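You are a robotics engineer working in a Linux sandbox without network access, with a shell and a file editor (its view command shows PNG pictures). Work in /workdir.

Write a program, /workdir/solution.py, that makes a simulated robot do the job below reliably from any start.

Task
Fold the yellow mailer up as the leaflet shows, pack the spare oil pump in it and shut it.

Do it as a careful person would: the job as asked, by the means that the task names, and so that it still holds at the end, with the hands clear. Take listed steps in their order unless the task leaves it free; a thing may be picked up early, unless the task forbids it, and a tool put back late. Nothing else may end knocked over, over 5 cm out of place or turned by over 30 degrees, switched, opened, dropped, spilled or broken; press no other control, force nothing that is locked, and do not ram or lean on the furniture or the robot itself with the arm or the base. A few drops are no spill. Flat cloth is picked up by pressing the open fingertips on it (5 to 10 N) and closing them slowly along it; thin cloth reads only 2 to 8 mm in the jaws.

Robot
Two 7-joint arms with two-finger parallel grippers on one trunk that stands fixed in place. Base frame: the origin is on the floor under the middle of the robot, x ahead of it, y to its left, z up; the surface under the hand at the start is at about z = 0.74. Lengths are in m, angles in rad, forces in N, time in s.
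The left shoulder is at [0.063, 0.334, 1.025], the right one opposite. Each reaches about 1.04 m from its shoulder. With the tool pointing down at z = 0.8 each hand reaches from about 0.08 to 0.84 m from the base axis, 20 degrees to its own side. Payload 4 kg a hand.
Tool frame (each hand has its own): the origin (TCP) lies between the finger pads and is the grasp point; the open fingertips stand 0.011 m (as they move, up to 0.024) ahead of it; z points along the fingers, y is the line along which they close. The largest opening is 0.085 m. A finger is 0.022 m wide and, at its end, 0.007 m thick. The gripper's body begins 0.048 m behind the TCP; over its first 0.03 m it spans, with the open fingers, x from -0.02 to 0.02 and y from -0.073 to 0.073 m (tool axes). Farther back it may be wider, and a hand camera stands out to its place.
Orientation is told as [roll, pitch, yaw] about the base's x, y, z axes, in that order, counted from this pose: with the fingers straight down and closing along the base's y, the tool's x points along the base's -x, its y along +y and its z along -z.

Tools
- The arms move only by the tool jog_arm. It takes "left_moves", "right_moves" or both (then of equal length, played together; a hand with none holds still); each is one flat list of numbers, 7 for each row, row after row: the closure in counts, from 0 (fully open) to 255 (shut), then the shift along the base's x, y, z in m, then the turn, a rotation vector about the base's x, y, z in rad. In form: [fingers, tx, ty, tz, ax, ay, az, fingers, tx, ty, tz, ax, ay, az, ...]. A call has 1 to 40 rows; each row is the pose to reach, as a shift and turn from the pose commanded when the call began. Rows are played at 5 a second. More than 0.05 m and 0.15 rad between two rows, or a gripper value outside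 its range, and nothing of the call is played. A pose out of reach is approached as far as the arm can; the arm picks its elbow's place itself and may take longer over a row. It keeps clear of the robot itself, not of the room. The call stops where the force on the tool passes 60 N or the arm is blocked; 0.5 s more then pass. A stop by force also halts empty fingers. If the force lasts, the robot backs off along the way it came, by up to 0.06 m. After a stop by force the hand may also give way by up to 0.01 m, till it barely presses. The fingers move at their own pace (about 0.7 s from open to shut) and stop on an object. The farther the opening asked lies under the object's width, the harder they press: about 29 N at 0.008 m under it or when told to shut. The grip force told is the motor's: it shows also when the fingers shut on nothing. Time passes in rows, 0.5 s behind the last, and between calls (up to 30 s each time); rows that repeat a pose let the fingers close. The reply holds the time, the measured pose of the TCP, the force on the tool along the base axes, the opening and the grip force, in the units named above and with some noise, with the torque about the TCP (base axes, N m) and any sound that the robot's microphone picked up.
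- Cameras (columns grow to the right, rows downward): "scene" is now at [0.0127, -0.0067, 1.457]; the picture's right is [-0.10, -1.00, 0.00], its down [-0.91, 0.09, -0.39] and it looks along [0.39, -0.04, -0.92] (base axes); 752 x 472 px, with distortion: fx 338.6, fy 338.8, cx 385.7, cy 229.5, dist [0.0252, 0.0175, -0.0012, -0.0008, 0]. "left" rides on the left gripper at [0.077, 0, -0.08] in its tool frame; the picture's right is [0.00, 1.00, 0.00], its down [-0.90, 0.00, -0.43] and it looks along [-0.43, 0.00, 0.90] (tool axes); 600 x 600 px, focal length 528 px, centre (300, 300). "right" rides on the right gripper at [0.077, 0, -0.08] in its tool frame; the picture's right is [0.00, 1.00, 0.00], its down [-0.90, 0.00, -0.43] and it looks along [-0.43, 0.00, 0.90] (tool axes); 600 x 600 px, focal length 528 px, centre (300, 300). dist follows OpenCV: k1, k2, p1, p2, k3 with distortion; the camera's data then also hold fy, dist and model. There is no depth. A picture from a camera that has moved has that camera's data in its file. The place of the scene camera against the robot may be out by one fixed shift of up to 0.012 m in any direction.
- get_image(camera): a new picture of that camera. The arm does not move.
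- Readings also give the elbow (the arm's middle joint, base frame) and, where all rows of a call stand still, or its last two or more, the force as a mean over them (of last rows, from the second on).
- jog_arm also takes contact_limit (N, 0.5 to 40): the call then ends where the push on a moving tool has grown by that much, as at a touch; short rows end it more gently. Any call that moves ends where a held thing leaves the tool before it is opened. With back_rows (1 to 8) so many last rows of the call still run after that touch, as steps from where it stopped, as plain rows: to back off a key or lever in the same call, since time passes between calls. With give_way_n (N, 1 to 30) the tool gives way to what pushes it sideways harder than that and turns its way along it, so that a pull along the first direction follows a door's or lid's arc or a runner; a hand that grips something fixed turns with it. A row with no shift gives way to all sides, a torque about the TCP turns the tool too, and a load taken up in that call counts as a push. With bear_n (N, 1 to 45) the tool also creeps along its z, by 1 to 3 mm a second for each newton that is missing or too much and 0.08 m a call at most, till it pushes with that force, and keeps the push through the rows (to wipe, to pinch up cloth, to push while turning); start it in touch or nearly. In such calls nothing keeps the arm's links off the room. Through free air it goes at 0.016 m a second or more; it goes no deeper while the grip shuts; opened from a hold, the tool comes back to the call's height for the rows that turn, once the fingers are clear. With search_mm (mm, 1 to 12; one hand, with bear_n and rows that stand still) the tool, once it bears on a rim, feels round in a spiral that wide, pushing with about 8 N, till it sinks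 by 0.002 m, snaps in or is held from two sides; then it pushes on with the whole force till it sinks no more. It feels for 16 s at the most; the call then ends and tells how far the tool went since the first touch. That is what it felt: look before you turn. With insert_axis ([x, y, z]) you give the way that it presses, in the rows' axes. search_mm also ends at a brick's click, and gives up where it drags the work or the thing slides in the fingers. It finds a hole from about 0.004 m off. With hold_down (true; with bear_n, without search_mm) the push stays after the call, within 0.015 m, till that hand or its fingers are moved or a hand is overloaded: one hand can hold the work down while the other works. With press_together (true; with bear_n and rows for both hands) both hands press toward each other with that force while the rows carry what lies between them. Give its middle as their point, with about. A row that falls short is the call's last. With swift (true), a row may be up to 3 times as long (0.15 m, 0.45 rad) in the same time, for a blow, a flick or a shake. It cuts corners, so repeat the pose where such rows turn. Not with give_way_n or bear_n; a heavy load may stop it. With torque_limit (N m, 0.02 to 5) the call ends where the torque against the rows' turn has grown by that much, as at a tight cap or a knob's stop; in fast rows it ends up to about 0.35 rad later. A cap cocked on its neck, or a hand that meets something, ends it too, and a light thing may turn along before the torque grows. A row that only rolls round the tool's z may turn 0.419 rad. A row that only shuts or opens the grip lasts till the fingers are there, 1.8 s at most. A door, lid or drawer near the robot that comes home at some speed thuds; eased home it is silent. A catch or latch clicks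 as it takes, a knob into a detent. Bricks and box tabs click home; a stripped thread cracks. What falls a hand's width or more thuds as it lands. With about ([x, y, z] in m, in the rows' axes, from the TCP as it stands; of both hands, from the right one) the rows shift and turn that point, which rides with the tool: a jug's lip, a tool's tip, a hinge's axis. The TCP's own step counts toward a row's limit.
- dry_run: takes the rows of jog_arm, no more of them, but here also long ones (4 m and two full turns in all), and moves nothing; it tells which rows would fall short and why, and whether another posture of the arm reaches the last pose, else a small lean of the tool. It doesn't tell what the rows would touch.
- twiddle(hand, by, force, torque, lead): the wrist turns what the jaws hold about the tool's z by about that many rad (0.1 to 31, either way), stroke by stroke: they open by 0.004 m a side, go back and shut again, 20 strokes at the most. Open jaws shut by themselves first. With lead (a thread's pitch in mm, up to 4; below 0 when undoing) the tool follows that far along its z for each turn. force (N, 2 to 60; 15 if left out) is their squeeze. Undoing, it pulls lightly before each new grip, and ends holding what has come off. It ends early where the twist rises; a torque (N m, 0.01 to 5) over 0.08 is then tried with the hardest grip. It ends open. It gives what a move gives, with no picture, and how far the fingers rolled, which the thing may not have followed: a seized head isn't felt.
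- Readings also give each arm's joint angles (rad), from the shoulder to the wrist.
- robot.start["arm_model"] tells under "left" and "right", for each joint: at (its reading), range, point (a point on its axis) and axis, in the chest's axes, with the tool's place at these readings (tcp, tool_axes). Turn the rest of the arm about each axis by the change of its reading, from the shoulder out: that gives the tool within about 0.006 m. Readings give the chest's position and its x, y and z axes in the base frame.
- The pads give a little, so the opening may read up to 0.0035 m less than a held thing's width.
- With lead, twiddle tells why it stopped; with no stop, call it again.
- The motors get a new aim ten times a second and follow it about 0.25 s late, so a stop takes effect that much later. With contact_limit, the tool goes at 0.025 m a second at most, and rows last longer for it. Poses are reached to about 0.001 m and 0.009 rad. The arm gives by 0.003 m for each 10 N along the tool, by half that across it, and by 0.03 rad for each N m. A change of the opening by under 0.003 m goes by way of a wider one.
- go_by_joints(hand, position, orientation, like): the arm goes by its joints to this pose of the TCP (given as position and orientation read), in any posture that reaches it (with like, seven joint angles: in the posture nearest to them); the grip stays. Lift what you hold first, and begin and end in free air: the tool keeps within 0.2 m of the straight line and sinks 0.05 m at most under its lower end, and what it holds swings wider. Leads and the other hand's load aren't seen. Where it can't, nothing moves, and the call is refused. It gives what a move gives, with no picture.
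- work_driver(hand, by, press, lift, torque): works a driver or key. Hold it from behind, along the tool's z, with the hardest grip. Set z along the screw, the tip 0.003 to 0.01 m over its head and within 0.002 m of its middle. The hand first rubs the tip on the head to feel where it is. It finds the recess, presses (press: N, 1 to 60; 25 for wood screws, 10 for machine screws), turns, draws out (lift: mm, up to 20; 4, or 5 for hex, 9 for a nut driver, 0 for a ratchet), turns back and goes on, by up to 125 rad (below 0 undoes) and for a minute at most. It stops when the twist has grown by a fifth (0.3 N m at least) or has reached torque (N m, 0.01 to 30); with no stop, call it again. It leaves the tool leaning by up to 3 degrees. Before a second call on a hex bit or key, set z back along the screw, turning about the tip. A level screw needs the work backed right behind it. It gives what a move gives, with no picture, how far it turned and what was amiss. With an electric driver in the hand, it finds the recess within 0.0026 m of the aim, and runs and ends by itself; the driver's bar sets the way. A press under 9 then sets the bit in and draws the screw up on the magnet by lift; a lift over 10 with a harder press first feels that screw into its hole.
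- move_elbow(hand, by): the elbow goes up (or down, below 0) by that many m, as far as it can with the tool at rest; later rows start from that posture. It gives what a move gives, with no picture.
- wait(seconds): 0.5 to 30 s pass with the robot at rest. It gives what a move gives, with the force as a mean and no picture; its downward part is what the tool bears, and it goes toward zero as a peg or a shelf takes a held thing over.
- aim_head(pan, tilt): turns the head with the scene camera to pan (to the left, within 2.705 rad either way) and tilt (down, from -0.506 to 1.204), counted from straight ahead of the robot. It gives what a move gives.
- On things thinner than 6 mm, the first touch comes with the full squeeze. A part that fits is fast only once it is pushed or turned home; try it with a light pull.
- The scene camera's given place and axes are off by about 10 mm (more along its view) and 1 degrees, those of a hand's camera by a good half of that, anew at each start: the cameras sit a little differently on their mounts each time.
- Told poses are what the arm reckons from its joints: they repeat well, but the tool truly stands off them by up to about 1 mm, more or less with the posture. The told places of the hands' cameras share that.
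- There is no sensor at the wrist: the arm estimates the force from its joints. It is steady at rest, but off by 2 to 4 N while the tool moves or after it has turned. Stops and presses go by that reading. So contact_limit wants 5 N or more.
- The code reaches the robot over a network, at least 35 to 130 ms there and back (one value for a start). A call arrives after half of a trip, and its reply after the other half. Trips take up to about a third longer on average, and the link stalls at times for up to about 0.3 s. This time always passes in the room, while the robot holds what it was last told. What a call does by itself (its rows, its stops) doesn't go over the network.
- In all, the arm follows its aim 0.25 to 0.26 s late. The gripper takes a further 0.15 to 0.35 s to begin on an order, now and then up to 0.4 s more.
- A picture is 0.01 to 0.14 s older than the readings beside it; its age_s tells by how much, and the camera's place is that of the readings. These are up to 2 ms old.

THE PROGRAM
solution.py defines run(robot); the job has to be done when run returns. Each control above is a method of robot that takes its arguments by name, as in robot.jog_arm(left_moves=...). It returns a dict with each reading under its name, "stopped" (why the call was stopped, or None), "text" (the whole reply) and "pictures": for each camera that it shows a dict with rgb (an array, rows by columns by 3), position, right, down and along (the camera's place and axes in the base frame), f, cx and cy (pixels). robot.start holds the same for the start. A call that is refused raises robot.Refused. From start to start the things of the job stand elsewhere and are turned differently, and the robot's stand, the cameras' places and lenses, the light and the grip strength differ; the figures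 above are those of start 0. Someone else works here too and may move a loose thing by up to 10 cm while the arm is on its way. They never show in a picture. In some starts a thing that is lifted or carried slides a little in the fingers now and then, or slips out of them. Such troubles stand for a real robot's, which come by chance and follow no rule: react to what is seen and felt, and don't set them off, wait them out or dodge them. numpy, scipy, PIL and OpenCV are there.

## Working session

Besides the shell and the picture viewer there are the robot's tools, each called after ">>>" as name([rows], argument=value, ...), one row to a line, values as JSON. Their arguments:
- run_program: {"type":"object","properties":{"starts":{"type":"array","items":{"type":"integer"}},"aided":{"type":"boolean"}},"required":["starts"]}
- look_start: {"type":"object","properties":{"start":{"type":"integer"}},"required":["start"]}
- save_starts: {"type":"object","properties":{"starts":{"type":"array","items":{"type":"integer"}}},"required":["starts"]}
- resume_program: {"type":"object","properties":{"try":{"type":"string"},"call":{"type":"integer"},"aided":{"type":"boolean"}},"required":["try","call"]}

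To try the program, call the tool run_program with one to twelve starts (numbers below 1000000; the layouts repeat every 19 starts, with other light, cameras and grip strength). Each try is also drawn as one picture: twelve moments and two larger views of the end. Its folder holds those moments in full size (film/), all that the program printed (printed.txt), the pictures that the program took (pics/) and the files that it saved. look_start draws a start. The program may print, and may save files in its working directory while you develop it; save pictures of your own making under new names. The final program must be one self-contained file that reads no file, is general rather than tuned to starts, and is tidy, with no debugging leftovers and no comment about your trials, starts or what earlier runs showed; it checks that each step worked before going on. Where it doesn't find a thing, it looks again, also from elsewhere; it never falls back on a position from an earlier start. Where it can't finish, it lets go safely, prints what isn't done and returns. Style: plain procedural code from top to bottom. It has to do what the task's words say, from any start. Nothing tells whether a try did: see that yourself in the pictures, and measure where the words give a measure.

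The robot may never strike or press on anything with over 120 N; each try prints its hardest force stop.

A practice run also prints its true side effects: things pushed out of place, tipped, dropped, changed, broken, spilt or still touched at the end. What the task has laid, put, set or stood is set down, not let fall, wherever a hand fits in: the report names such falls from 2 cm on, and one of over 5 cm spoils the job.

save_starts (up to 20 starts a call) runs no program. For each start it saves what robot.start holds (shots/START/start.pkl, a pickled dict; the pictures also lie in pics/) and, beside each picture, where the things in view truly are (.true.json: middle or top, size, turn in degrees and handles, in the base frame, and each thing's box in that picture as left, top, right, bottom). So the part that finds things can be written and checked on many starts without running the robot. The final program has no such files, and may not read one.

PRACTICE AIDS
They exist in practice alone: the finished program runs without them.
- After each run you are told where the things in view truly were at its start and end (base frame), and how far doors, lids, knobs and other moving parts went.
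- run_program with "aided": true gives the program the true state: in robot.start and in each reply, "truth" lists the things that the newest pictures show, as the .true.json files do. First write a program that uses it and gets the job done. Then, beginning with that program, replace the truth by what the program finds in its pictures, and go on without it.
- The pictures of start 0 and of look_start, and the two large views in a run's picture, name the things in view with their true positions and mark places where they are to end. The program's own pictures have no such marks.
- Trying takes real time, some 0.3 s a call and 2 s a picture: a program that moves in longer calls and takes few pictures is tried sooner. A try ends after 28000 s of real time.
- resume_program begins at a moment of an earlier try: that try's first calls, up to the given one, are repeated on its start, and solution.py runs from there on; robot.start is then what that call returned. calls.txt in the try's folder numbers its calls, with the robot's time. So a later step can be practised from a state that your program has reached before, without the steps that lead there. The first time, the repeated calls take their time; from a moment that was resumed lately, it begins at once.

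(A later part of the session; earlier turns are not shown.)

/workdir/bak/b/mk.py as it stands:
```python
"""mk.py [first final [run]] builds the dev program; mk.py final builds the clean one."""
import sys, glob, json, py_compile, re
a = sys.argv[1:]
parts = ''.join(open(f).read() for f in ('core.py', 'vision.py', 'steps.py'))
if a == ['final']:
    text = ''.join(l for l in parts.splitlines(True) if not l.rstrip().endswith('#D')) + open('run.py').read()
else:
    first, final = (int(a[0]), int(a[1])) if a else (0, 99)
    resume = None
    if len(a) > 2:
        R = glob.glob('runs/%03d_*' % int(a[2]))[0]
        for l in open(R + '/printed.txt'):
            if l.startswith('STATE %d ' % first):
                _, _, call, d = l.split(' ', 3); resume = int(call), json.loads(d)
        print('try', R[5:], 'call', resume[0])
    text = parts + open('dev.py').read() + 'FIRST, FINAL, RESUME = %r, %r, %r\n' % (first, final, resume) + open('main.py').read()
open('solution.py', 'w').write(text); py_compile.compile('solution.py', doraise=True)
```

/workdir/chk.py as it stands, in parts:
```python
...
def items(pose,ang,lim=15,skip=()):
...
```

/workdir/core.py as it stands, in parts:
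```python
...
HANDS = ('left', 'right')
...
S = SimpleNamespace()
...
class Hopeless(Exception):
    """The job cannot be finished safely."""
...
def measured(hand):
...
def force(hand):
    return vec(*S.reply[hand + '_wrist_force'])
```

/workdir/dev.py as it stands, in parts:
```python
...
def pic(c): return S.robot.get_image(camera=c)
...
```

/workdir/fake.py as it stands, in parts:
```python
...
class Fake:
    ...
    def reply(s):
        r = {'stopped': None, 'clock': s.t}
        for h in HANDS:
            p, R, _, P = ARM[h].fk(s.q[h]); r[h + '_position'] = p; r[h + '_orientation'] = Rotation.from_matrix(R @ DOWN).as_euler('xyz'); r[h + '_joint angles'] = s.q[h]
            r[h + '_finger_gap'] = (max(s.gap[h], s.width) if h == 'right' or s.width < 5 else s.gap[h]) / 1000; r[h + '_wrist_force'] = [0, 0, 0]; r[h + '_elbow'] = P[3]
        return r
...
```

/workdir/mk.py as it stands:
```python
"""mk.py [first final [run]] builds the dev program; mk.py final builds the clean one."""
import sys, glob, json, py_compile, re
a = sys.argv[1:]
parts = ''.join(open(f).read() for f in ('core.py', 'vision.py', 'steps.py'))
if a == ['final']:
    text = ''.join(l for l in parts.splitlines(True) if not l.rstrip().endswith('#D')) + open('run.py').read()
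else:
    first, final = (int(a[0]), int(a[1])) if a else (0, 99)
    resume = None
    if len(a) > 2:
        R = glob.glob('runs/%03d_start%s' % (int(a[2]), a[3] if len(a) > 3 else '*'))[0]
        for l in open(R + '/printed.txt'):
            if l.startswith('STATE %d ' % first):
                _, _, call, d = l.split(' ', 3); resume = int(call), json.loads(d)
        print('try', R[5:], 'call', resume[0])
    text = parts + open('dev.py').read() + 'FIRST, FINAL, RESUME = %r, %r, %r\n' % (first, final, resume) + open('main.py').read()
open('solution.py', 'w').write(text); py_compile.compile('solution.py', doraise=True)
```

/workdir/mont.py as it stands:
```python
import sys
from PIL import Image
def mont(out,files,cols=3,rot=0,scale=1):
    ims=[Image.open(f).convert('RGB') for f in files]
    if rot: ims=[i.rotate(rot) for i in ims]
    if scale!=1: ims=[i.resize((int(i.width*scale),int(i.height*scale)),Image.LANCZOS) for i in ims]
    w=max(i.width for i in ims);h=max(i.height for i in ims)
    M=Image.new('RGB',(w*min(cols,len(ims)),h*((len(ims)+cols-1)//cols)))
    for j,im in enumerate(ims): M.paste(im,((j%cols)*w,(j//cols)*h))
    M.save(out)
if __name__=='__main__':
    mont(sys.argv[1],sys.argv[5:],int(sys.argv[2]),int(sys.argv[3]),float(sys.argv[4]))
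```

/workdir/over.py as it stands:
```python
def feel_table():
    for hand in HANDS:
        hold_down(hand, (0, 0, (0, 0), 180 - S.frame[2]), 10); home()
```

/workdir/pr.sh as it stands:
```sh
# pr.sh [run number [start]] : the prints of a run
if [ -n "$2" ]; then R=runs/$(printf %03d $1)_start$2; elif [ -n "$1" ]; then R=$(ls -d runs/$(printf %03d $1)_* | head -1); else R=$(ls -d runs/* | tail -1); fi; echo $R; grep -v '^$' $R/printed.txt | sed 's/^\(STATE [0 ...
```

```bash
cd /workdir; cat tr.py; sed -n 81,140p fake.py; cat arm.py
```

```text
import sys
sys.argv=sys.argv[:]
src=open('fake.py').read().split("if __name__ == '__main__':")[0]
exec(src); exec(open('over.py').read())
K=int(sys.argv[1]); STS=sys.argv[2].split(','); HH=sys.argv[3]
for name in ('jog_arm','go_by_joints'):
    def wrapf(f,name=name):
        def g(s,*a,**k):
            q0={h:s.q[h].copy() for h in HANDS}
            r=f(s,*a,**k)
            if s.stage in STS:
                for h in HANDS:
                    if h[0] in HH and np.abs(q0[h]-s.q[h]).max()>1e-3:
                        p,R,_,P=ARM[h].fk(s.q[h]); print(s.stage,name[:4],h[0],np.round(s.q[h],2),'tcp',np.round(p*1000).astype(int),'E',np.round(P[3]*1000).astype(int),np.round(S.pose[h][3:6]).astype(int))
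            return r
        return g
    setattr(Fake,name,wrapf(getattr(Fake,name)))
simulate(K)
def see_pump(v): return S.pump.copy()
def simulate(k):
    r = Fake(k); begin(r); blank, pump, near, right, f0, f1 = LAY[k]; S.frame = vec(*blank); S.pump = vec(*pump)
    S.behind = min(f0 + (f1 - f0) * (y + 100) / 400 for y in (right + 390, right + 810)); S.right_end = right; pick_spots(near)
    def do(name, f, *a): r.stage = name; f(*a); home()
    do('find', find_blank); r.width = 34; lim = pump_in_the_way(); do('park', park_pump); r.width = 3
    if lim is not None: S.pump = vec(S.flat_spot[0], max(lim - 45, right + 45), 0)
    while not lies_at(S.flat_spot):
        left = wrap(S.flat_spot[2] - S.frame[2]); do('slide', slide_blank); S.frame = vec(*S.flat_spot[:2], S.frame[2] + np.clip(left, -72, 72))
    do('calib', calibrate); S.frame = S.flat_spot + DRIFT
    do('front', fold_front_wall); do('raise', raise_back_wall); S.frame += [6, 3, 0]; do('set', set_back_wall); do('turn', turn_box, S.box_spot)
    for h in HANDS[::-1]: do('ears ' + h, fold_ears, h)
    for h in HANDS[::-1]: do('side ' + h, fold_side, h)
    r.width = 34; do('pack', pack_pump); r.width = 3; S.pump = S.frame + [0, 0, 90]; do('inside', pump_inside)
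    for h in HANDS[::-1]: do('wing ' + h, fold_wing, h)
    do('tuck', fold_tuck); do('bend', bend_lid); do('lid', shut_lid)
    return {s: dict(w) for s, w in r.worst.items()}, np.round(S.flat_spot), r.t
DRIFT = vec(0, 0, 0)
LIM = {'cab': 60, 'wall': 60, 'leaf': 35, 'far': 25, 'j4': 4, 'j6': 4, 'j1357': 15, 'elbz': 130, 'arms': 10}
if __name__ == '__main__':
    exec(open('over.py').read())
    ks = [int(a) for a in sys.argv[1:]] or range(19); out = collections.defaultdict(list)
    with multiprocessing.Pool(2) as pool:
        for k, (w, spot, t) in zip(ks, pool.map(simulate, ks)):
            for st, d in w.items():
                for key, (v, where) in d.items():
                    if v < LIM[key.split()[-1]]: out[st, key, where].append('%d:%.0f' % (k, v))
    for key, v in out.items(): print(*key, sep=' | ', end='  '); print(*v)
import pickle, numpy as np
from scipy.spatial.transform import Rotation as Rot
AM = pickle.load(open('shots/9/start.pkl', 'rb'))['arm_model']
def rv(v):
    a = np.linalg.norm(v)
    if a < 1e-12: return np.eye(3)
    x, y, z = v / a; K = np.array([[0, -z, y], [z, 0, -x], [-y, x, 0]]); return np.eye(3) + np.sin(a) * K + (1 - np.cos(a)) * K @ K
class Arm:
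    def __init__(s, h):
        m = AM[h]; s.q0 = np.array(m['at']); s.P = np.array(m['point']) + [0, 0, 1.025]; s.A = np.array(m['axis']); s.A /= np.linalg.norm(s.A, axis=1)[:, None]
        s.tcp = np.array(m['tcp']) + [0, 0, 1.025]; s.R = np.array(m['tool_axes']).T; s.lim = np.array(m['range'])[:, 1]; s.low = np.array(m['range'])[:, 0]
    def fk(s, q):
        R = np.eye(3); t = np.zeros(3); P = []; A = []
        for p, a, d in zip(s.P, s.A, q - s.q0):
            P.append(R @ p + t); A.append(R @ a); r = rv(a * d); t = t + R @ (p - r @ p); R = R @ r
        tcp = R @ s.tcp + t; P = np.array(P); A = np.array(A)
        return tcp, R @ s.R, np.r_[np.cross(A, tcp - P).T, A.T], P
    def ik(s, q, p, R, W=np.ones(7), it=6):
        for _ in range(it):
            t, r, J, _ = s.fk(q); e = np.r_[p - t, Rot.from_matrix(R @ r.T).as_rotvec()]
            if np.abs(e).max() < 1e-4: break
            Jw = J * W; q = q + W * (Jw.T @ np.linalg.solve(Jw @ Jw.T + 1e-6 * np.eye(6), e))
        return q
```

```bash
cd /workdir; python3 mont.py v/m.png 3 0 0.7 runs/056_start71/pics/016_scene.png runs/056_start71/pics/018_right.png runs/056_start71/pics/029_scene.png runs/056_start51/pics/016_scene.png runs/056_start51/pics/023_right.png runs/056_start51/film/01_55s.png; sed -n 10,24p runs/056_start71/calls.txt
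```

```text
10 30.8 s get_image
11 31.1 s get_image
12 31.2 s get_image
13 35.7 s go_by_joints
14 35.8 s get_image
15 38.2 s jog_arm
16 40.2 s jog_arm
17 41.1 s jog_arm
18 42.3 s jog_arm
19 44.3 s jog_arm
20 46.7 s jog_arm
21 51.0 s go_by_joints
22 51.1 s get_image
23 51.2 s get_image
24 51.4 s get_image
```

View /workdir/v/m.png

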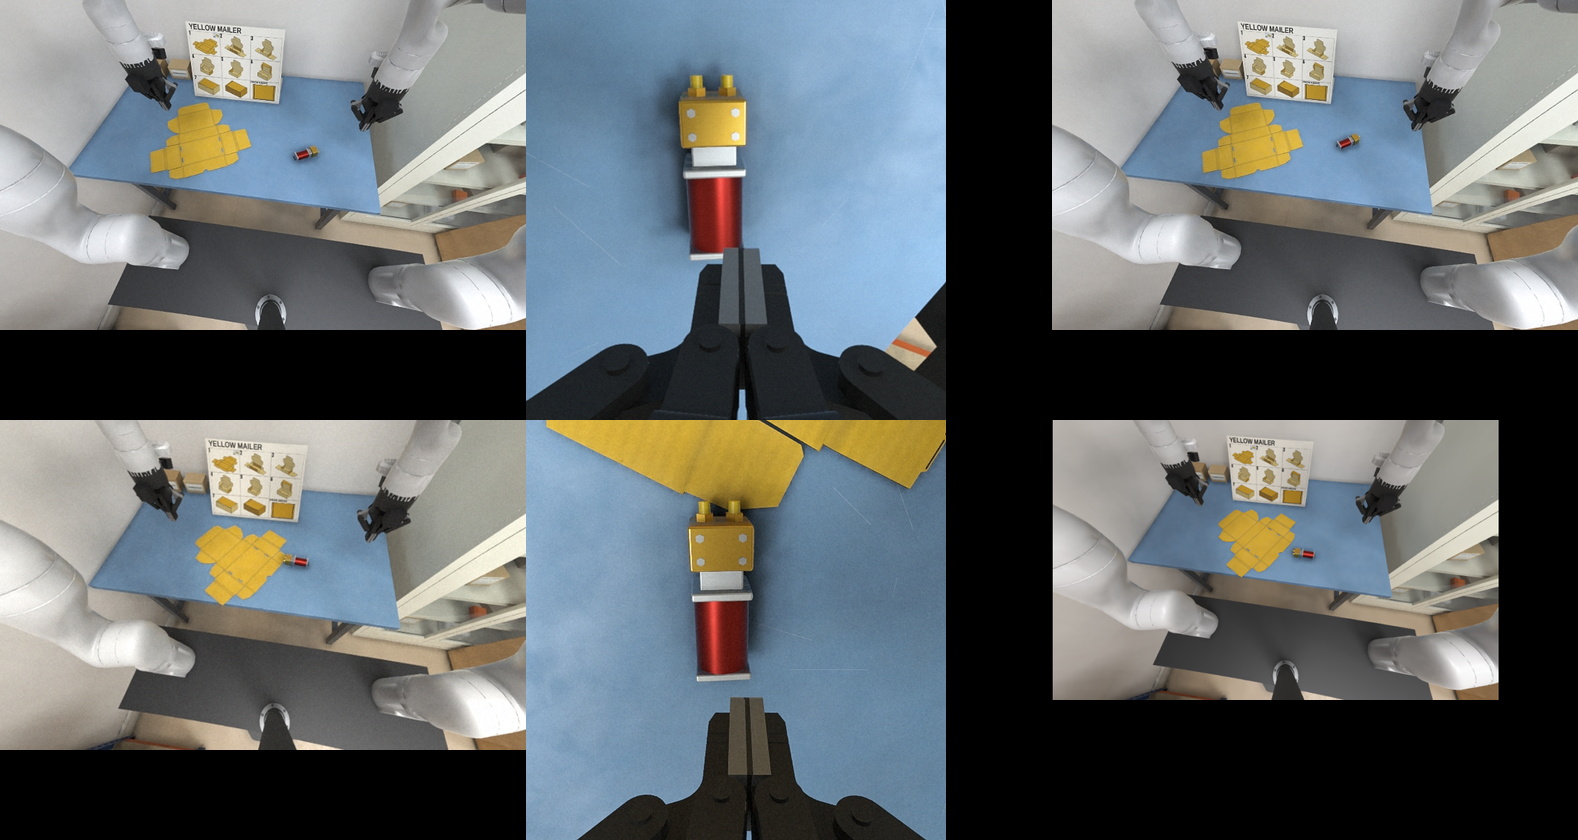

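```bash
cd /workdir; cat over.py; python3 tr.py 1 slide lr; python3 tr.py 18 slide lr; grep -h 'STATE 3' runs/056_start20/printed.txt runs/056_start94/printed.txt | cut -c1-600
```

```text
def feel_table():
    for hand in HANDS:
        hold_down(hand, (0, 0, (0, 0), 180 - S.frame[2]), 10); home()
slide go_b l [-0.    0.57  0.    1.72 -0.16  0.95  0.89] tcp [499 290 868] E [ 286  336 1380] [  0   0 180]
slide go_b r [ 0.95  0.6  -0.01  1.7  -0.17  0.56 -1.61] tcp [360 145 869] E [ 202 -140 1373] [  0   0 180]
slide jog_ l [-0.01  0.75 -0.02  1.79 -0.19  0.69  0.94] tcp [499 290 766] E [ 348  340 1332] [  5   7 135]
slide jog_ r [ 0.92  0.79 -0.05  1.77 -0.19  0.3  -1.57] tcp [360 145 767] E [ 244  -96 1323] [ -5 -17 135]
slide jog_ l [ 0.48  0.65  0.36  2.14 -0.68  0.55 -0.34] tcp [390 217 766] E [ 290  217 1359] [  5   7 135]
slide jog_ r [ 0.41  0.89 -0.41  1.65  0.55  0.33 -0.32] tcp [518  73 767] E [ 361 -207 1292] [ -5 -17 135]
slide jog_ l [ 0.52  0.59  0.42  2.13 -0.62  0.62 -0.4 ] tcp [390 217 791] E [ 268  218 1373] [  5   6 225]
slide jog_ r [ 0.38  0.85 -0.45  1.64  0.53  0.38 -0.31] tcp [518  73 792] E [ 354 -218 1305] [-12 -18 225]
slide jog_ l [ 0.73  0.2   0.62  1.83 -0.25  1.22 -0.81] tcp [ 390  217 1000] E [ 130  276 1436] [  5   6 225]
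slide jog_ r [ 0.26  0.6  -0.68  1.39  0.35  0.91 -0.16] tcp [ 518   73 1000] E [ 288 -275 1374] [-12 -18 225]
slide go_b l [-0.13  0.18  0.01  1.71 -0.    1.25  0.14] tcp [ 430  380 1030] E [ 134  345 1439] [  5   6 225]
slide go_b r [ 0.34  0.22  0.01  1.66 -0.    1.26 -0.33] tcp [ 430 -200 1030] E [ 149 -304 1435] [-12 -18 225]
slide go_b l [ 0.17  0.59  0.    1.68 -0.19  0.84  0.68] tcp [533 202 868] E [ 290  295 1376] [  0   0 180]
slide go_b r [ 0.77  0.56 -0.    1.74 -0.17  0.67 -1.37] tcp [405  52 868] E [ 225 -178 1381] [  0   0 180]
slide jog_ l [ 0.16  0.77 -0.03  1.76 -0.22  0.59  0.73] tcp [533 202 766] E [ 349  290 1328] [ -1   8 138]
slide jog_ r [ 0.74  0.75 -0.04  1.81 -0.2   0.41 -1.32] tcp [405  52 766] E [ 276 -140 1332] [ -3 -11 138]
slide jog_ l [ 0.44  0.65  0.34  2.12 -0.65  0.56 -0.31] tcp [399 221 766] E [ 295  225 1358] [ -1   8 138]
slide jog_ r [ 0.43  0.88 -0.36  1.65  0.44  0.32 -0.28] tcp [519  69 767] E [ 356 -202 1296] [ -3 -11 138]
slide jog_ l [ 0.48  0.59  0.39  2.11 -0.59  0.63 -0.37] tcp [399 221 791] E [ 274  226 1372] [  5   6 222]
slide jog_ r [ 0.41  0.84 -0.39  1.64  0.42  0.37 -0.27] tcp [519  69 792] E [ 347 -212 1309] [-11 -18 222]
slide jog_ l [ 0.66  0.22  0.57  1.81 -0.25  1.23 -0.74] tcp [ 399  221 1000] E [ 138  277 1435] [  5   6 222]
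slide jog_ r [ 0.3   0.58 -0.58  1.39  0.27  0.9  -0.16] tcp [ 519   69 1000] E [ 278 -268 1379] [-11 -18 222]
slide go_b l [-0.13  0.18  0.01  1.71 -0.    1.25  0.14] tcp [ 430  380 1030] E [ 134  345 1439] [  5   6 222]
slide go_b r [ 0.34  0.22  0.01  1.66 -0.    1.26 -0.33] tcp [ 430 -200 1030] E [ 149 -304 1435] [-11 -18 222]
slide go_b l [ 0.3   0.5   0.    1.84 -0.16  0.85  0.07] tcp [444 170 868] E [ 255  275 1394] [  0   0 180]
slide go_b r [ 0.67  0.52 -0.    1.8  -0.15  0.78 -0.83] tcp [394 -19 868] E [ 228 -203 1390] [  0   0 180]
slide jog_ l [ 0.28  0.7  -0.03  1.92 -0.2   0.57  0.12] tcp [444 170 766] E [ 323  259 1346] [  5   6 165]
slide jog_ r [ 0.65  0.72 -0.03  1.88 -0.18  0.51 -0.78] tcp [394 -19 766] E [ 283 -166 1342] [  2  -6 165]
slide jog_ l [ 0.19  0.62  0.06  2.16 -0.37  0.46 -0.06] tcp [388 242 766] E [ 303  290 1366] [  5   6 165]
slide jog_ r [ 0.62  0.78 -0.16  1.78  0.    0.38 -0.47] tcp [432  50 767] E [ 303 -163 1326] [  2  -6 165]
slide jog_ l [ 0.21  0.56  0.09  2.14 -0.34  0.54 -0.09] tcp [388 242 791] E [ 279  289 1382] [  5   7 195]
slide jog_ r [ 0.62  0.73 -0.17  1.77 -0.    0.44 -0.47] tcp [432  50 792] E [ 291 -173 1340] [ -5 -13 195]
slide jog_ l [ 0.3   0.17  0.18  1.84 -0.17  1.21 -0.31] tcp [ 388  242 1000] E [ 131  314 1439] [  5   7 195]
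slide jog_ r [ 0.6   0.43 -0.19  1.5  -0.03  1.01 -0.5 ] tcp [ 432   50 1000] E [ 208 -236 1408] [ -5 -13 195]
slide go_b l [-0.13  0.18  0.01  1.71 -0.    1.25  0.14] tcp [ 430  380 1030] E [ 134  345 1439] [  5   7 195]
slide go_b r [ 0.34  0.22  0.01  1.66 -0.    1.26 -0.33] tcp [ 430 -200 1030] E [ 149 -304 1435] [ -5 -13 195]
STATE 3 23 {"frame": [432.975, 248.607, 280.737], "mounts": [-11.843, -23.791, 8.477, 0.503, -0.175, 0.285, 0.0, 0.0, 0.0, 0.0, 0.0, 0.0, 0.0, 0.0, 0.0, 0.0, 0.0, 0.0], "table": 740.0, "flat_spot": [450.0, 130.0, 60.0], "box_spot": [445.0, 150.0, 180.0], "behind": 733.549, "right_end": -347.343, "mirror": 1, "angles": {}, "pose": {"left": [430.0, 380.0, 290.0, 0.0, 0.0, 180.0, 0.0], "right": [430.0, -200.0, 290.0, 0.0, 0.0, 180.0, 0.0]}}
STATE 3 23 {"frame": [401.089, 61.159, 38.407], "mounts": [-3.036, -8.888, -4.9, 0.357, 0.632, 0.674, 0.0, 0.0, 0.0, 0.0, 0.0, 0.0, 0.0, 0.0, 0.0, 0.0, 0.0, 0.0], "table": 740.0, "flat_spot": [393.756, 130.0, 60.0], "box_spot": [445.0, 100.0, 180.0], "behind": 623.756, "right_end": -459.598, "mirror": 1, "angles": {}, "pose": {"left": [430.0, 380.0, 290.0, 0.0, 0.0, 180.0, 0.0], "right": [430.0, -200.0, 290.0, 0.0, 0.0, 180.0, 0.0]}}
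```

View /workdir/runs/056_start94/film/01_71s.png

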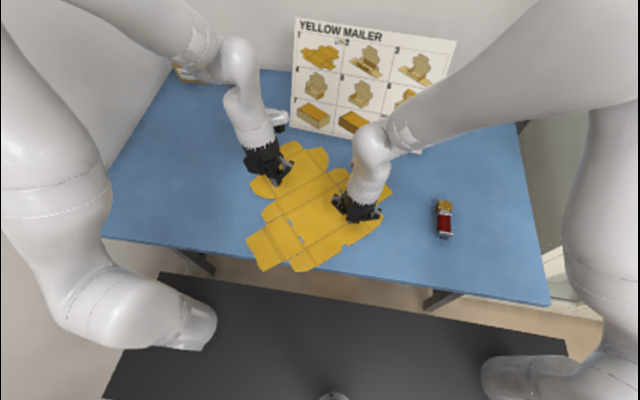

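```bash
cd /workdir; cat > main.py <<'E'
_mv = move
def move(ways, *a, **k):
    ok = _mv(ways, *a, **k)
    print(CALLS[0], ok, *[(h[0], np.round(measured(h), 1).tolist(), np.round(force(h), 1).tolist()) for h in HANDS], S.reply['left_joint angles'])
    if not ok:
        print(S.reply['text'][:2500]); pic('left'); pic('scene'); raise Hopeless('x')
    return ok
E
python3 mk.py 3 3 56 94
```

```text
try 056_start94 call 23
```

>>> resume_program(try="056_start94", call=23, aided=true)

```text
start 94: the program ran to its end; ended at 76 s after 12 calls; force stops 0; side effects: none; picture: runs/057_start94/film.png
truly, at the start (base frame, m): yellow mailer middle [0.402, 0.063, 0.741], turned -52.0 degrees; spare oil pump middle [0.415, -0.179, 0.757], turned 158.0 degrees; yellow mailer inside top [0.405, 0.066, 0.743], turned -52.0 degrees; yellow mailer right inner wall middle [0.511, -0.076, 0.741], turned to 0.0 degrees (shut 90.0, open 0.0); yellow mailer right wall top middle [0.492, -0.052, 0.741], turned to 0.0 degrees (shut 90.0, open 0.0); yellow mailer right front ear middle [0.404, -0.074, 0.741], turned to -0.0 degrees (shut 90.0, open 0.0); yellow mailer right outer wall middle [0.473, -0.028, 0.741], turned to -0.0 degrees (shut 90.0, open 0.0); yellow mailer right back ear middle [0.534, 0.028, 0.741], turned to 0.0 degrees (shut 90.0, open 0.0); yellow mailer left lid wing middle [0.474, 0.243, 0.741], turned to 0.0 degrees (shut 90.0, open 0.0); yellow mailer lid middle [0.533, 0.166, 0.741], turned to -0.0 degrees (shut 90.0, open 0.0); yellow mailer left back ear middle [0.399, 0.201, 0.741], turned to 0.0 degrees (shut 90.0, open 0.0); mailer leaflet middle [0.736, 0.034, 0.873], turned -97.0 degrees; yellow mailer tuck flap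 middle [0.595, 0.215, 0.741], turned to -0.0 degrees (shut 90.0, open 0.0); yellow mailer back wall middle [0.468, 0.115, 0.741], turned to -0.0 degrees (shut 90.0, open 0.0); yellow mailer front wall middle [0.336, 0.012, 0.741], turned to 0.0 degrees (shut 90.0, open 0.0); yellow mailer right lid wing middle [0.593, 0.091, 0.741], turned to 0.0 degrees (shut 90.0, open 0.0)
truly, at the end (base frame, m): yellow mailer middle [0.391, 0.124, 0.742], turned -35.0 degrees; spare oil pump middle [0.403, -0.22, 0.757], turned 180.0 degrees; yellow mailer inside top [0.393, 0.128, 0.743], turned -35.0 degrees; yellow mailer left lid wing middle [0.408, 0.317, 0.742], turned to 1.4 degrees (shut 90.0, open 0.0); yellow mailer tuck flap middle [0.532, 0.325, 0.742], turned to -0.0 degrees (shut 90.0, open 0.0); yellow mailer lid middle [0.487, 0.26, 0.742], turned to 0.2 degrees (shut 90.0, open 0.0); yellow mailer left back ear middle [0.349, 0.255, 0.742], turned to 1.4 degrees (shut 90.0, open 0.0); yellow mailer back wall middle [0.439, 0.193, 0.742], turned to -0.0 degrees (shut 90.0, open 0.0); yellow mailer right front ear middle [0.433, -0.006, 0.742], turned to 0.4 degrees (shut 90.0, open 0.0); yellow mailer right lid wing middle [0.567, 0.205, 0.742], turned to 0.7 degrees (shut 90.0, open 0.0); yellow mailer left outer wall middle [0.296, 0.191, 0.742], turned to 0.4 degrees (shut 90.0, open 0.0); yellow mailer left wall top middle [0.271, 0.209, 0.742], turned to -0.1 degrees (shut 90.0, open 0.0); yellow mailer left inner wall middle [0.246, 0.226, 0.742], turned to -0.1 degrees (shut 90.0, open 0.0); yellow mailer right inner wall middle [0.536, 0.022, 0.742], turned to 0.0 degrees (shut 90.0, open 0.0); yellow mailer right wall top middle [0.511, 0.04, 0.742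], turned to -0.0 degrees (shut 90.0, open 0.0); yellow mailer right outer wall middle [0.486, 0.058, 0.742], turned to 0.0 degrees (shut 90.0, open 0.0)
truly, parts that move: yellow mailer right inner wall turns from 90 (shut) to 0 (open) degrees: 0 at the start, 0 to 0 on the way, 0 at the end; yellow mailer right wall top turns from 90 (shut) to 0 (open) degrees: 0 at the start, 0 to 0 on the way, -0 at the end; yellow mailer right front ear turns from 90 (shut) to 0 (open) degrees: -0 at the start, -0 to 0.4 on the way, 0.4 at the end; yellow mailer right outer wall turns from 90 (shut) to 0 (open) degrees: -0 at the start, -0 to -0 on the way, 0 at the end; yellow mailer right back ear turns from 90 (shut) to 0 (open) degrees: 0 at the start, 0 to 1 on the way, 1 at the end; yellow mailer left lid wing turns from 90 (shut) to 0 (open) degrees: 0 at the start, 0 to 1.4 on the way, 1.4 at the end; yellow mailer lid turns from 90 (shut) to 0 (open) degrees: -0 at the start, -0 to 0.2 on the way, 0.2 at the end; yellow mailer left back ear turns from 90 (shut) to 0 (open) degrees: 0 at the start, 0 to 1.4 on the way, 1.4 at the end
```

```bash
cd /workdir; W=300 sh pr.sh 57
```

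```text
runs/057_start94
STATE 3 23
 fit #24 s q=0.97 [401.2 61.2 38.4] err [1.7, 1.3, -0.3]
== slide the blank #24 t=55
28 True ('l', [442.0, 168.2, 33.9, 4.5, 5.9, 165.6, 0.0], [8.6, -4.1, -6.4]) ('r', [394.0, -21.6, 33.7, 1.8, -6.3, 165.4, 0.0], [1.7, -1.3, -0.5]) [0.281, 0.686, -0.035, 1.92, -0.183, 0.588, 0.098]
29 True ('l', [442.7, 167.9, 26.8, 4.2, 6.1, 165.6, 0.0], [3.5, -1.9, 4.9]) ('r', [394.0, -21.4, 27.2, 1.6, -6.2, 165.4, 0.0], [-1.0, -3.0, 9.7]) [0.279, 0.7, -0.038, 1.925, -0.185, 0.564, 0.103]
30 True ('l', [386.4, 242.5, 27.4, 3.9, 6.5, 194.4, 0.0], [12.0, 0.9, 5.4]) ('r', [423.1, 51.8, 27.6, -3.9, -12.6, 194.6, 0.0], [-5.9, -0.2, 10.4]) [0.169, 0.613, 0.033, 2.175, -0.349, 0.428, -0.07]
31 True ('l', [386.6, 242.7, 52.3, 4.6, 6.6, 194.3, 0.0], [6.5, -2.7, -7.3]) ('r', [422.8, 52.0, 52.6, -4.3, -12.5, 194.4, 0.0], [-1.4, 0.8, 0.4]) [0.19, 0.552, 0.066, 2.149, -0.319, 0.531, -0.101]
32 True ('l', [386.6, 243.1, 260.5, 4.7, 6.6, 194.2, 0.0], [8.0, -2.0, -5.5]) ('r', [422.7, 51.6, 260.0, -4.3, -12.5, 194.4, 0.0], [-0.6, 0.0, -1.1]) [0.264, 0.166, 0.143, 1.843, -0.159, 1.208, -0.309]
 end #34 t=76 lbe=1 llw=1 | d [31.0, 55.6, 16.4] | L [2, -8, -4] R [-1, -1, -1]
 fit #35 s q=0.07 [406.1 63.5 37.6] err [24.9, 57.1, 17.3]
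 fit #35 s q=0.98 [390.2 122.3 55.1] err [1.9, 0.3, -0.2]
STATE 4 35
DONE 76.3
```

```bash
cd /workdir; python3 mk.py 3 3 56 20
```

```text
try 056_start20 call 23
```

>>> resume_program(try="056_start20", call=23)

```text
start 20: the program ran to its end; ended at 141 s after 38 calls; force stops 0; side effects: none; picture: runs/058_start20/film.png
truly, at the start (base frame, m): yellow mailer middle [0.426, 0.239, 0.741], turned -169.0 degrees; spare oil pump middle [0.368, -0.03, 0.757], turned -62.0 degrees; yellow mailer inside top [0.427, 0.235, 0.743], turned -169.0 degrees; yellow mailer right lid wing middle [0.364, 0.055, 0.741], turned to 0.0 degrees (shut 90.0, open 0.0); yellow mailer lid middle [0.459, 0.076, 0.741], turned to -0.0 degrees (shut 90.0, open 0.0); yellow mailer tuck flap middle [0.474, -0.001, 0.741], turned to -0.0 degrees (shut 90.0, open 0.0); yellow mailer right back ear middle [0.335, 0.136, 0.741], turned to 0.0 degrees (shut 90.0, open 0.0); yellow mailer back wall middle [0.442, 0.156, 0.741], turned to -0.0 degrees (shut 90.0, open 0.0); yellow mailer left front ear middle [0.517, 0.342, 0.741], turned to -0.0 degrees (shut 90.0, open 0.0); yellow mailer left lid wing middle [0.554, 0.094, 0.741], turned to 0.0 degrees (shut 90.0, open 0.0); yellow mailer front wall middle [0.409, 0.321, 0.741], turned to 0.0 degrees (shut 90.0, open 0.0); yellow mailer right outer wall middle [0.312, 0.216, 0.741], turned to -0.0 degrees (shut 90.0, open 0.0); yellow mailer right wall top middle [0.282, 0.21, 0.741], turned to -0.0 degrees (shut 90.0, open 0.0); yellow mailer right inner wall middle [0.252, 0.204, 0.741], turned to -0.0 degrees (shut 90.0, open 0.0); yellow mailer left back ear middle [0.55, 0.179, 0.741], turned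 to 0.0 degrees (shut 90.0, open 0.0); yellow mailer left outer wall middle [0.54, 0.262, 0.741], turned to -0.0 degrees (shut 90.0, open 0.0)
truly, at the end (base frame, m): yellow mailer middle [0.45, 0.122, 0.742], turned -29.0 degrees; spare oil pump middle [0.461, -0.19, 0.757], turned 0.0 degrees; yellow mailer inside top [0.451, 0.126, 0.743], turned -29.0 degrees; yellow mailer left lid wing middle [0.447, 0.316, 0.742], turned to 1.0 degrees (shut 90.0, open 0.0); yellow mailer left back ear middle [0.394, 0.248, 0.742], turned to 0.3 degrees (shut 90.0, open 0.0); yellow mailer tuck flap middle [0.57, 0.336, 0.742], turned to 0.4 degrees (shut 90.0, open 0.0); yellow mailer lid middle [0.531, 0.267, 0.742], turned to 0.0 degrees (shut 90.0, open 0.0); yellow mailer back wall middle [0.491, 0.195, 0.742], turned to -0.0 degrees (shut 90.0, open 0.0); yellow mailer right front ear middle [0.505, -0.004, 0.742], turned to 0.3 degrees (shut 90.0, open 0.0); yellow mailer left wall top middle [0.322, 0.194, 0.742], turned to 0.4 degrees (shut 90.0, open 0.0); yellow mailer left outer wall middle [0.348, 0.179, 0.742], turned to 0.2 degrees (shut 90.0, open 0.0); yellow mailer left inner wall middle [0.295, 0.209, 0.742], turned to 0.0 degrees (shut 90.0, open 0.0); yellow mailer right lid wing middle [0.616, 0.221, 0.742], turned to 0.7 degrees (shut 90.0, open 0.0); yellow mailer front wall middle [0.409, 0.049, 0.742], turned to 0.0 degrees (shut 90.0, open 0.0); yellow mailer right back ear middle [0.586, 0.14, 0.742], turned to 1.1 degrees (shut 90.0, open 0.0); yellow mailer right wall top middle [0.578, 0.05, 0.742], turned to -0.0 degrees (shut 90.0, open 0.0)
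truly, parts that move: yellow mailer right lid wing turns from 90 (shut) to 0 (open) degrees: 0 at the start, 0 to 0.7 on the way, 0.7 at the end; yellow mailer lid turns from 90 (shut) to 0 (open) degrees: -0 at the start, -0 to 0.1 on the way, 0 at the end; yellow mailer tuck flap turns from 90 (shut) to 0 (open) degrees: -0 at the start, -0 to 0.4 on the way, 0.4 at the end; yellow mailer right back ear turns from 90 (shut) to 0 (open) degrees: 0 at the start, 0 to 1.3 on the way, 1.1 at the end; yellow mailer back wall turns from 90 (shut) to 0 (open) degrees: -0 at the start, -0.1 to -0 on the way, -0 at the end; yellow mailer left front ear turns from 90 (shut) to 0 (open) degrees: -0 at the start, -0 to 0.6 on the way, 0.6 at the end; yellow mailer left lid wing turns from 90 (shut) to 0 (open) degrees: 0 at the start, 0 to 1 on the way, 1 at the end; yellow mailer front wall turns from 90 (shut) to 0 (open) degrees: 0 at the start, 0 to 1.2 on the way, 0 at the end
```

```bash
cd /workdir; W=1300 sh pr.sh 58
```

```text
runs/058_start20
STATE 3 23
 fit #24 s q=0.96 [433.8 249.3 280.8] err False
== slide the blank #24 t=58
28 True ('l', [506.1, 300.0, 33.9, 4.0, 7.9, 135.1, 0.0], [2.6, -1.2, -2.2]) ('r', [367.8, 155.2, 34.7, -6.1, -17.9, 135.2, 0.0], [0.0, -0.9, -0.6]) [-0.045, 0.744, -0.024, 1.775, -0.183, 0.705, 0.956]
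29 True ('l', [506.8, 300.2, 27.4, 4.1, 7.8, 135.1, 0.0], [0.2, 0.5, 7.9]) ('r', [367.4, 155.2, 27.5, -6.4, -17.9, 135.1, 0.0], [-1.2, -4.2, 7.4]) [-0.045, 0.757, -0.026, 1.775, -0.183, 0.691, 0.956]
30 True ('l', [506.9, 300.2, 27.3, 4.0, 7.7, 135.1, 0.0], [-0.8, 0.4, 10.0]) ('r', [367.4, 155.2, 27.3, -6.5, -18.0, 135.1, 0.0], [-2.5, -5.7, 11.1]) [-0.045, 0.759, -0.026, 1.773, -0.183, 0.693, 0.956]
32 True ('l', [399.6, 219.1, 27.7, 3.5, 6.1, 225.1, 0.0], [7.7, 4.8, 13.5]) ('r', [521.6, 73.4, 29.0, -11.6, -18.8, 225.0, 0.0], [-6.8, -5.4, 12.6]) [0.478, 0.648, 0.37, 2.133, -0.684, 0.546, -0.344]
33 True ('l', [399.4, 218.7, 52.4, 4.7, 6.3, 225.1, 0.0], [0.4, 1.0, -2.9]) ('r', [522.1, 73.8, 54.0, -12.0, -18.8, 224.9, 0.0], [-0.8, -1.2, -1.1]) [0.513, 0.597, 0.424, 2.101, -0.613, 0.648, -0.41]
34 True ('l', [399.5, 219.9, 259.9, 4.7, 6.3, 225.1, 0.0], [2.1, 0.7, -3.4]) ('r', [521.0, 73.4, 260.6, -12.0, -18.8, 224.9, 0.0], [-1.8, -1.9, -1.6]) [0.682, 0.222, 0.59, 1.806, -0.255, 1.232, -0.792]
 end #36 t=90 | d False | L [0, 2, -1] R [0, 0, 0]
 fit #37 s q=0.07 [437.8 259.5 276.2] err False
 fit #37 s q=0.96 [450.5 164.3 347.6] err False
== slide the blank #37 t=90
41 True ('l', [536.8, 231.0, 34.2, -0.5, 8.1, 135.1, 0.0], [1.2, 1.0, -1.0]) ('r', [400.6, 86.7, 34.0, -4.5, -13.9, 135.2, 0.0], [1.1, -1.4, -0.8]) [0.093, 0.756, -0.035, 1.74, -0.197, 0.63, 0.826]
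42 True ('l', [537.1, 231.0, 27.5, -0.5, 8.0, 135.1, 0.0], [-0.8, 1.5, 8.9]) ('r', [401.5, 87.3, 27.5, -4.7, -14.0, 135.2, 0.0], [-2.1, -3.3, 8.1]) [0.093, 0.77, -0.035, 1.74, -0.197, 0.616, 0.826]
43 True ('l', [537.1, 231.0, 27.5, -0.5, 8.0, 135.1, 0.0], [-1.3, 1.8, 10.6]) ('r', [401.5, 87.4, 27.4, -4.9, -14.0, 135.2, 0.0], [-2.9, -5.2, 12.0]) [0.093, 0.77, -0.035, 1.74, -0.195, 0.616, 0.826]
44 True ('l', [399.2, 218.4, 27.6, 3.7, 6.0, 225.1, 0.0], [8.1, 4.0, 12.1]) ('r', [522.3, 73.4, 28.9, -12.2, -19.1, 225.0, 0.0], [-3.9, -3.7, 11.6]) [0.476, 0.648, 0.365, 2.129, -0.677, 0.548, -0.354]
45 True ('l', [398.9, 218.5, 52.6, 4.7, 6.2, 225.0, 0.0], [1.8, 1.1, -3.2]) ('r', [522.6, 73.7, 53.9, -12.1, -18.8, 224.9, 0.0], [-1.1, -1.1, -1.6]) [0.51, 0.595, 0.417, 2.105, -0.607, 0.641, -0.417]
46 True ('l', [399.1, 218.9, 259.9, 4.6, 6.1, 225.1, 0.0], [2.4, -1.2, -1.9]) ('r', [521.8, 73.3, 260.9, -12.1, -18.8, 224.9, 0.0], [-0.3, -1.3, -2.0]) [0.682, 0.218, 0.585, 1.808, -0.251, 1.23, -0.798]
 end #48 t=119 | d False | L [2, 1, -2] R [-1, -2, 0]
 fit #49 s q=0.14 [456.7 160.5 345.1] err False
 fit #49 s q=0.97 [469.4 141.5 56.2] err False
== slide the blank #49 t=119
53 True ('l', [488.7, 255.9, 33.7, 5.0, 7.1, 176.2, 0.0], [1.7, 0.1, -1.2]) ('r', [470.8, 57.2, 34.6, -7.3, -14.9, 176.4, 0.0], [-0.8, -2.2, 0.1]) [0.051, 0.728, -0.038, 1.815, -0.166, 0.682, 0.12]
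54 True ('l', [489.2, 255.9, 27.1, 4.7, 7.1, 176.1, 0.0], [0.3, 1.0, 8.4]) ('r', [471.2, 57.7, 27.6, -7.3, -15.0, 176.4, 0.0], [-3.2, -4.0, 6.8]) [0.049, 0.742, -0.042, 1.819, -0.168, 0.661, 0.126]
55 True ('l', [489.1, 255.9, 27.0, 4.7, 7.1, 176.1, 0.0], [-0.5, 1.1, 10.1]) ('r', [471.2, 57.6, 27.4, -7.4, -15.3, 176.4, 0.0], [-4.1, -5.2, 12.8]) [0.047, 0.742, -0.042, 1.82, -0.168, 0.66, 0.126]
56 True ('l', [461.8, 244.7, 27.1, 3.8, 7.0, 184.0, 0.0], [8.3, 0.5, 8.1]) ('r', [461.4, 48.8, 27.3, -6.0, -14.4, 184.0, 0.0], [-6.4, -1.1, 13.5]) [0.099, 0.698, -0.014, 1.929, -0.22, 0.579, 0.009]
57 True ('l', [462.6, 244.7, 52.3, 4.9, 6.9, 183.9, 0.0], [2.5, -0.2, -3.9]) ('r', [461.8, 48.6, 52.8, -6.5, -14.0, 183.8, 0.0], [-0.2, -0.9, -0.6]) [0.106, 0.653, -0.002, 1.895, -0.206, 0.675, -0.01]
58 True ('l', [461.3, 244.4, 260.0, 4.9, 6.9, 183.9, 0.0], [3.8, 0.6, -3.7]) ('r', [461.6, 48.8, 260.9, -6.4, -14.0, 183.8, 0.0], [0.0, -1.0, -0.2]) [0.129, 0.333, 0.028, 1.614, -0.145, 1.269, -0.122]
 end #60 t=141 | d False | L [1, -2, -3] R [-1, 0, 0]
 fit #61 s q=0.97 [455.6 131.2 60.1] err False
 fit #61 s q=0.97 [455.6 131.2 60.1] err False
STATE 4 61
DONE 141.0
```

```bash
cd /workdir; cat > solution.py <<'E'
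def run(robot):
    print({k: v for k, v in robot.start.items() if k not in ('pictures', 'arm_model', 'text', 'truth')})
    robot.get_image(camera='left')
E
```

```text
(no output)
```

>>> resume_program(try="056_start94", call=30)

```text
start 94: the program ran to its end; ended at 66 s after 1 calls; force stops 1, the hardest at 60 N; side effects: spares mailer is still touched; spares mailer back is still touched; picture: runs/059_start94/film.png
truly, at the start (base frame, m): yellow mailer middle [0.402, 0.063, 0.741], turned -52.0 degrees; spare oil pump middle [0.415, -0.179, 0.757], turned 158.0 degrees; yellow mailer inside top [0.405, 0.066, 0.743], turned -52.0 degrees; yellow mailer right inner wall middle [0.511, -0.076, 0.741], turned to 0.0 degrees (shut 90.0, open 0.0); yellow mailer right wall top middle [0.492, -0.052, 0.741], turned to 0.0 degrees (shut 90.0, open 0.0); yellow mailer right front ear middle [0.404, -0.074, 0.741], turned to -0.0 degrees (shut 90.0, open 0.0); yellow mailer right outer wall middle [0.473, -0.028, 0.741], turned to -0.0 degrees (shut 90.0, open 0.0); yellow mailer right back ear middle [0.534, 0.028, 0.741], turned to 0.0 degrees (shut 90.0, open 0.0); yellow mailer left lid wing middle [0.474, 0.243, 0.741], turned to 0.0 degrees (shut 90.0, open 0.0); yellow mailer lid middle [0.533, 0.166, 0.741], turned to -0.0 degrees (shut 90.0, open 0.0); yellow mailer left back ear middle [0.399, 0.201, 0.741], turned to 0.0 degrees (shut 90.0, open 0.0); mailer leaflet middle [0.736, 0.034, 0.873], turned -97.0 degrees; yellow mailer tuck flap middle [0.595, 0.215, 0.741], turned to -0.0 degrees (shut 90.0, open 0.0); yellow mailer back wall middle [0.468, 0.115, 0.741], turned to -0.0 degrees (shut 90.0, open 0.0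); yellow mailer front wall middle [0.336, 0.012, 0.741], turned to 0.0 degrees (shut 90.0, open 0.0); yellow mailer right lid wing middle [0.593, 0.091, 0.741], turned to 0.0 degrees (shut 90.0, open 0.0)
truly, at the end (base frame, m): yellow mailer middle [0.371, 0.097, 0.742], turned -48.0 degrees; spare oil pump middle [0.403, -0.22, 0.757], turned 180.0 degrees; yellow mailer inside top [0.374, 0.1, 0.743], turned -48.0 degrees; yellow mailer left back ear middle [0.359, 0.234, 0.742], turned to 1.4 degrees (shut 90.0, open 0.0); yellow mailer right front ear middle [0.383, -0.04, 0.742], turned to 0.1 degrees (shut 90.0, open 0.0); yellow mailer front wall middle [0.309, 0.041, 0.742], turned to 0.7 degrees (shut 90.0, open 0.0); yellow mailer back wall middle [0.434, 0.154, 0.742], turned to -0.0 degrees (shut 90.0, open 0.0); yellow mailer left lid wing middle [0.431, 0.282, 0.742], turned to 1.4 degrees (shut 90.0, open 0.0); yellow mailer right outer wall middle [0.449, 0.011, 0.742], turned to 0.1 degrees (shut 90.0, open 0.0); yellow mailer lid middle [0.495, 0.209, 0.742], turned to 0.1 degrees (shut 90.0, open 0.0); yellow mailer left outer wall middle [0.294, 0.184, 0.742], turned to 0.5 degrees (shut 90.0, open 0.0); yellow mailer right wall top middle [0.469, -0.012, 0.742], turned to -0.0 degrees (shut 90.0, open 0.0); yellow mailer left wall top middle [0.273, 0.207, 0.742], turned to -0.1 degrees (shut 90.0, open 0.0); yellow mailer right inner wall middle [0.49, -0.034, 0.742], turned to -0.0 degrees (shut 90.0, open 0.0); yellow mailer left inner wall middle [0.253, 0.229, 0.742], turned to -0.1 degrees (shut 90.0, open 0.0); yellow mailer right back ear middle [0.506, 0.071, 0.742], turned to 1.2 degrees (shut 90.0, open 0.0)
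truly, parts that move: yellow mailer right inner wall turns from 90 (shut) to 0 (open) degrees: 0 at the start, 0 to 0 on the way, -0 at the end; yellow mailer right wall top turns from 90 (shut) to 0 (open) degrees: 0 at the start, 0 to 0 on the way, -0 at the end; yellow mailer right front ear turns from 90 (shut) to 0 (open) degrees: -0 at the start, -0 to 0.1 on the way, 0.1 at the end; yellow mailer right outer wall turns from 90 (shut) to 0 (open) degrees: -0 at the start, -0 to 0.1 on the way, 0.1 at the end; yellow mailer right back ear turns from 90 (shut) to 0 (open) degrees: 0 at the start, 0 to 1.2 on the way, 1.2 at the end; yellow mailer left lid wing turns from 90 (shut) to 0 (open) degrees: 0 at the start, 0 to 1.4 on the way, 1.4 at the end; yellow mailer lid turns from 90 (shut) to 0 (open) degrees: -0 at the start, -0 to 0.1 on the way, 0.1 at the end; yellow mailer left back ear turns from 90 (shut) to 0 (open) degrees: 0 at the start, 0 to 1.4 on the way, 1.4 at the end
{'stopped': 'stopped in row 14 (left hand): the force on the tool passed its limit at 60 N (the readings are from after the stop); the commanded pose is now the measured one', 'clock': 66.0, 'left_position': [0.3973, 0.2079, 0.7675], 'left_orientation': [0.125, -0.058, 2.98], 'left_wrist_force': [5.6, -1.5, -3.6], 'left_torque': [0.39, 1.21, -0.06], 'left_finger_gap': 0.0, 'left_grip_force': 24.7, 'left_joint angles': [0.19, 0.637, -0.056, 2.107, -0.22, 0.457, 0.124], 'left_elbow': [0.306, 0.288, 1.363], 'right_position': [0.3658, 0.0172, 0.7674], 'right_orientation': [-0.11, -0.03, 2.99], 'right_wrist_force': [-0.4, -0.1, 2.5], 'right_torque': [-0.18, 0.16, -0.09], 'right_finger_gap': 0.0, 'right_grip_force': 22.7, 'right_joint angles': [0.766, 0.716, -0.031, 1.878, -0.147, 0.483, -0.813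], 'right_elbow': [0.263, -0.1431, 1.343], "left joints allow a turn about the tool's z of": [4.363, -4.014], "right joints allow a turn about the tool's z of": [3.142, -5.061], 'chest position': [-0.0002, 0.0001, 1.0246], 'chest axes': [[1.0, 0.0, 0.0001], [0.0, 1.0, 0.0], [-0.0001, 0.0, 1.0]], 'head pan, tilt': [0.152, 1.051], 'stops so far': '1, the hardest at 60 N', 'stopped in row 14 (left hand)': 'the force on the tool passed its limit at 60 N (the readings are from after the stop); the commanded pose is now the measured one'}
```

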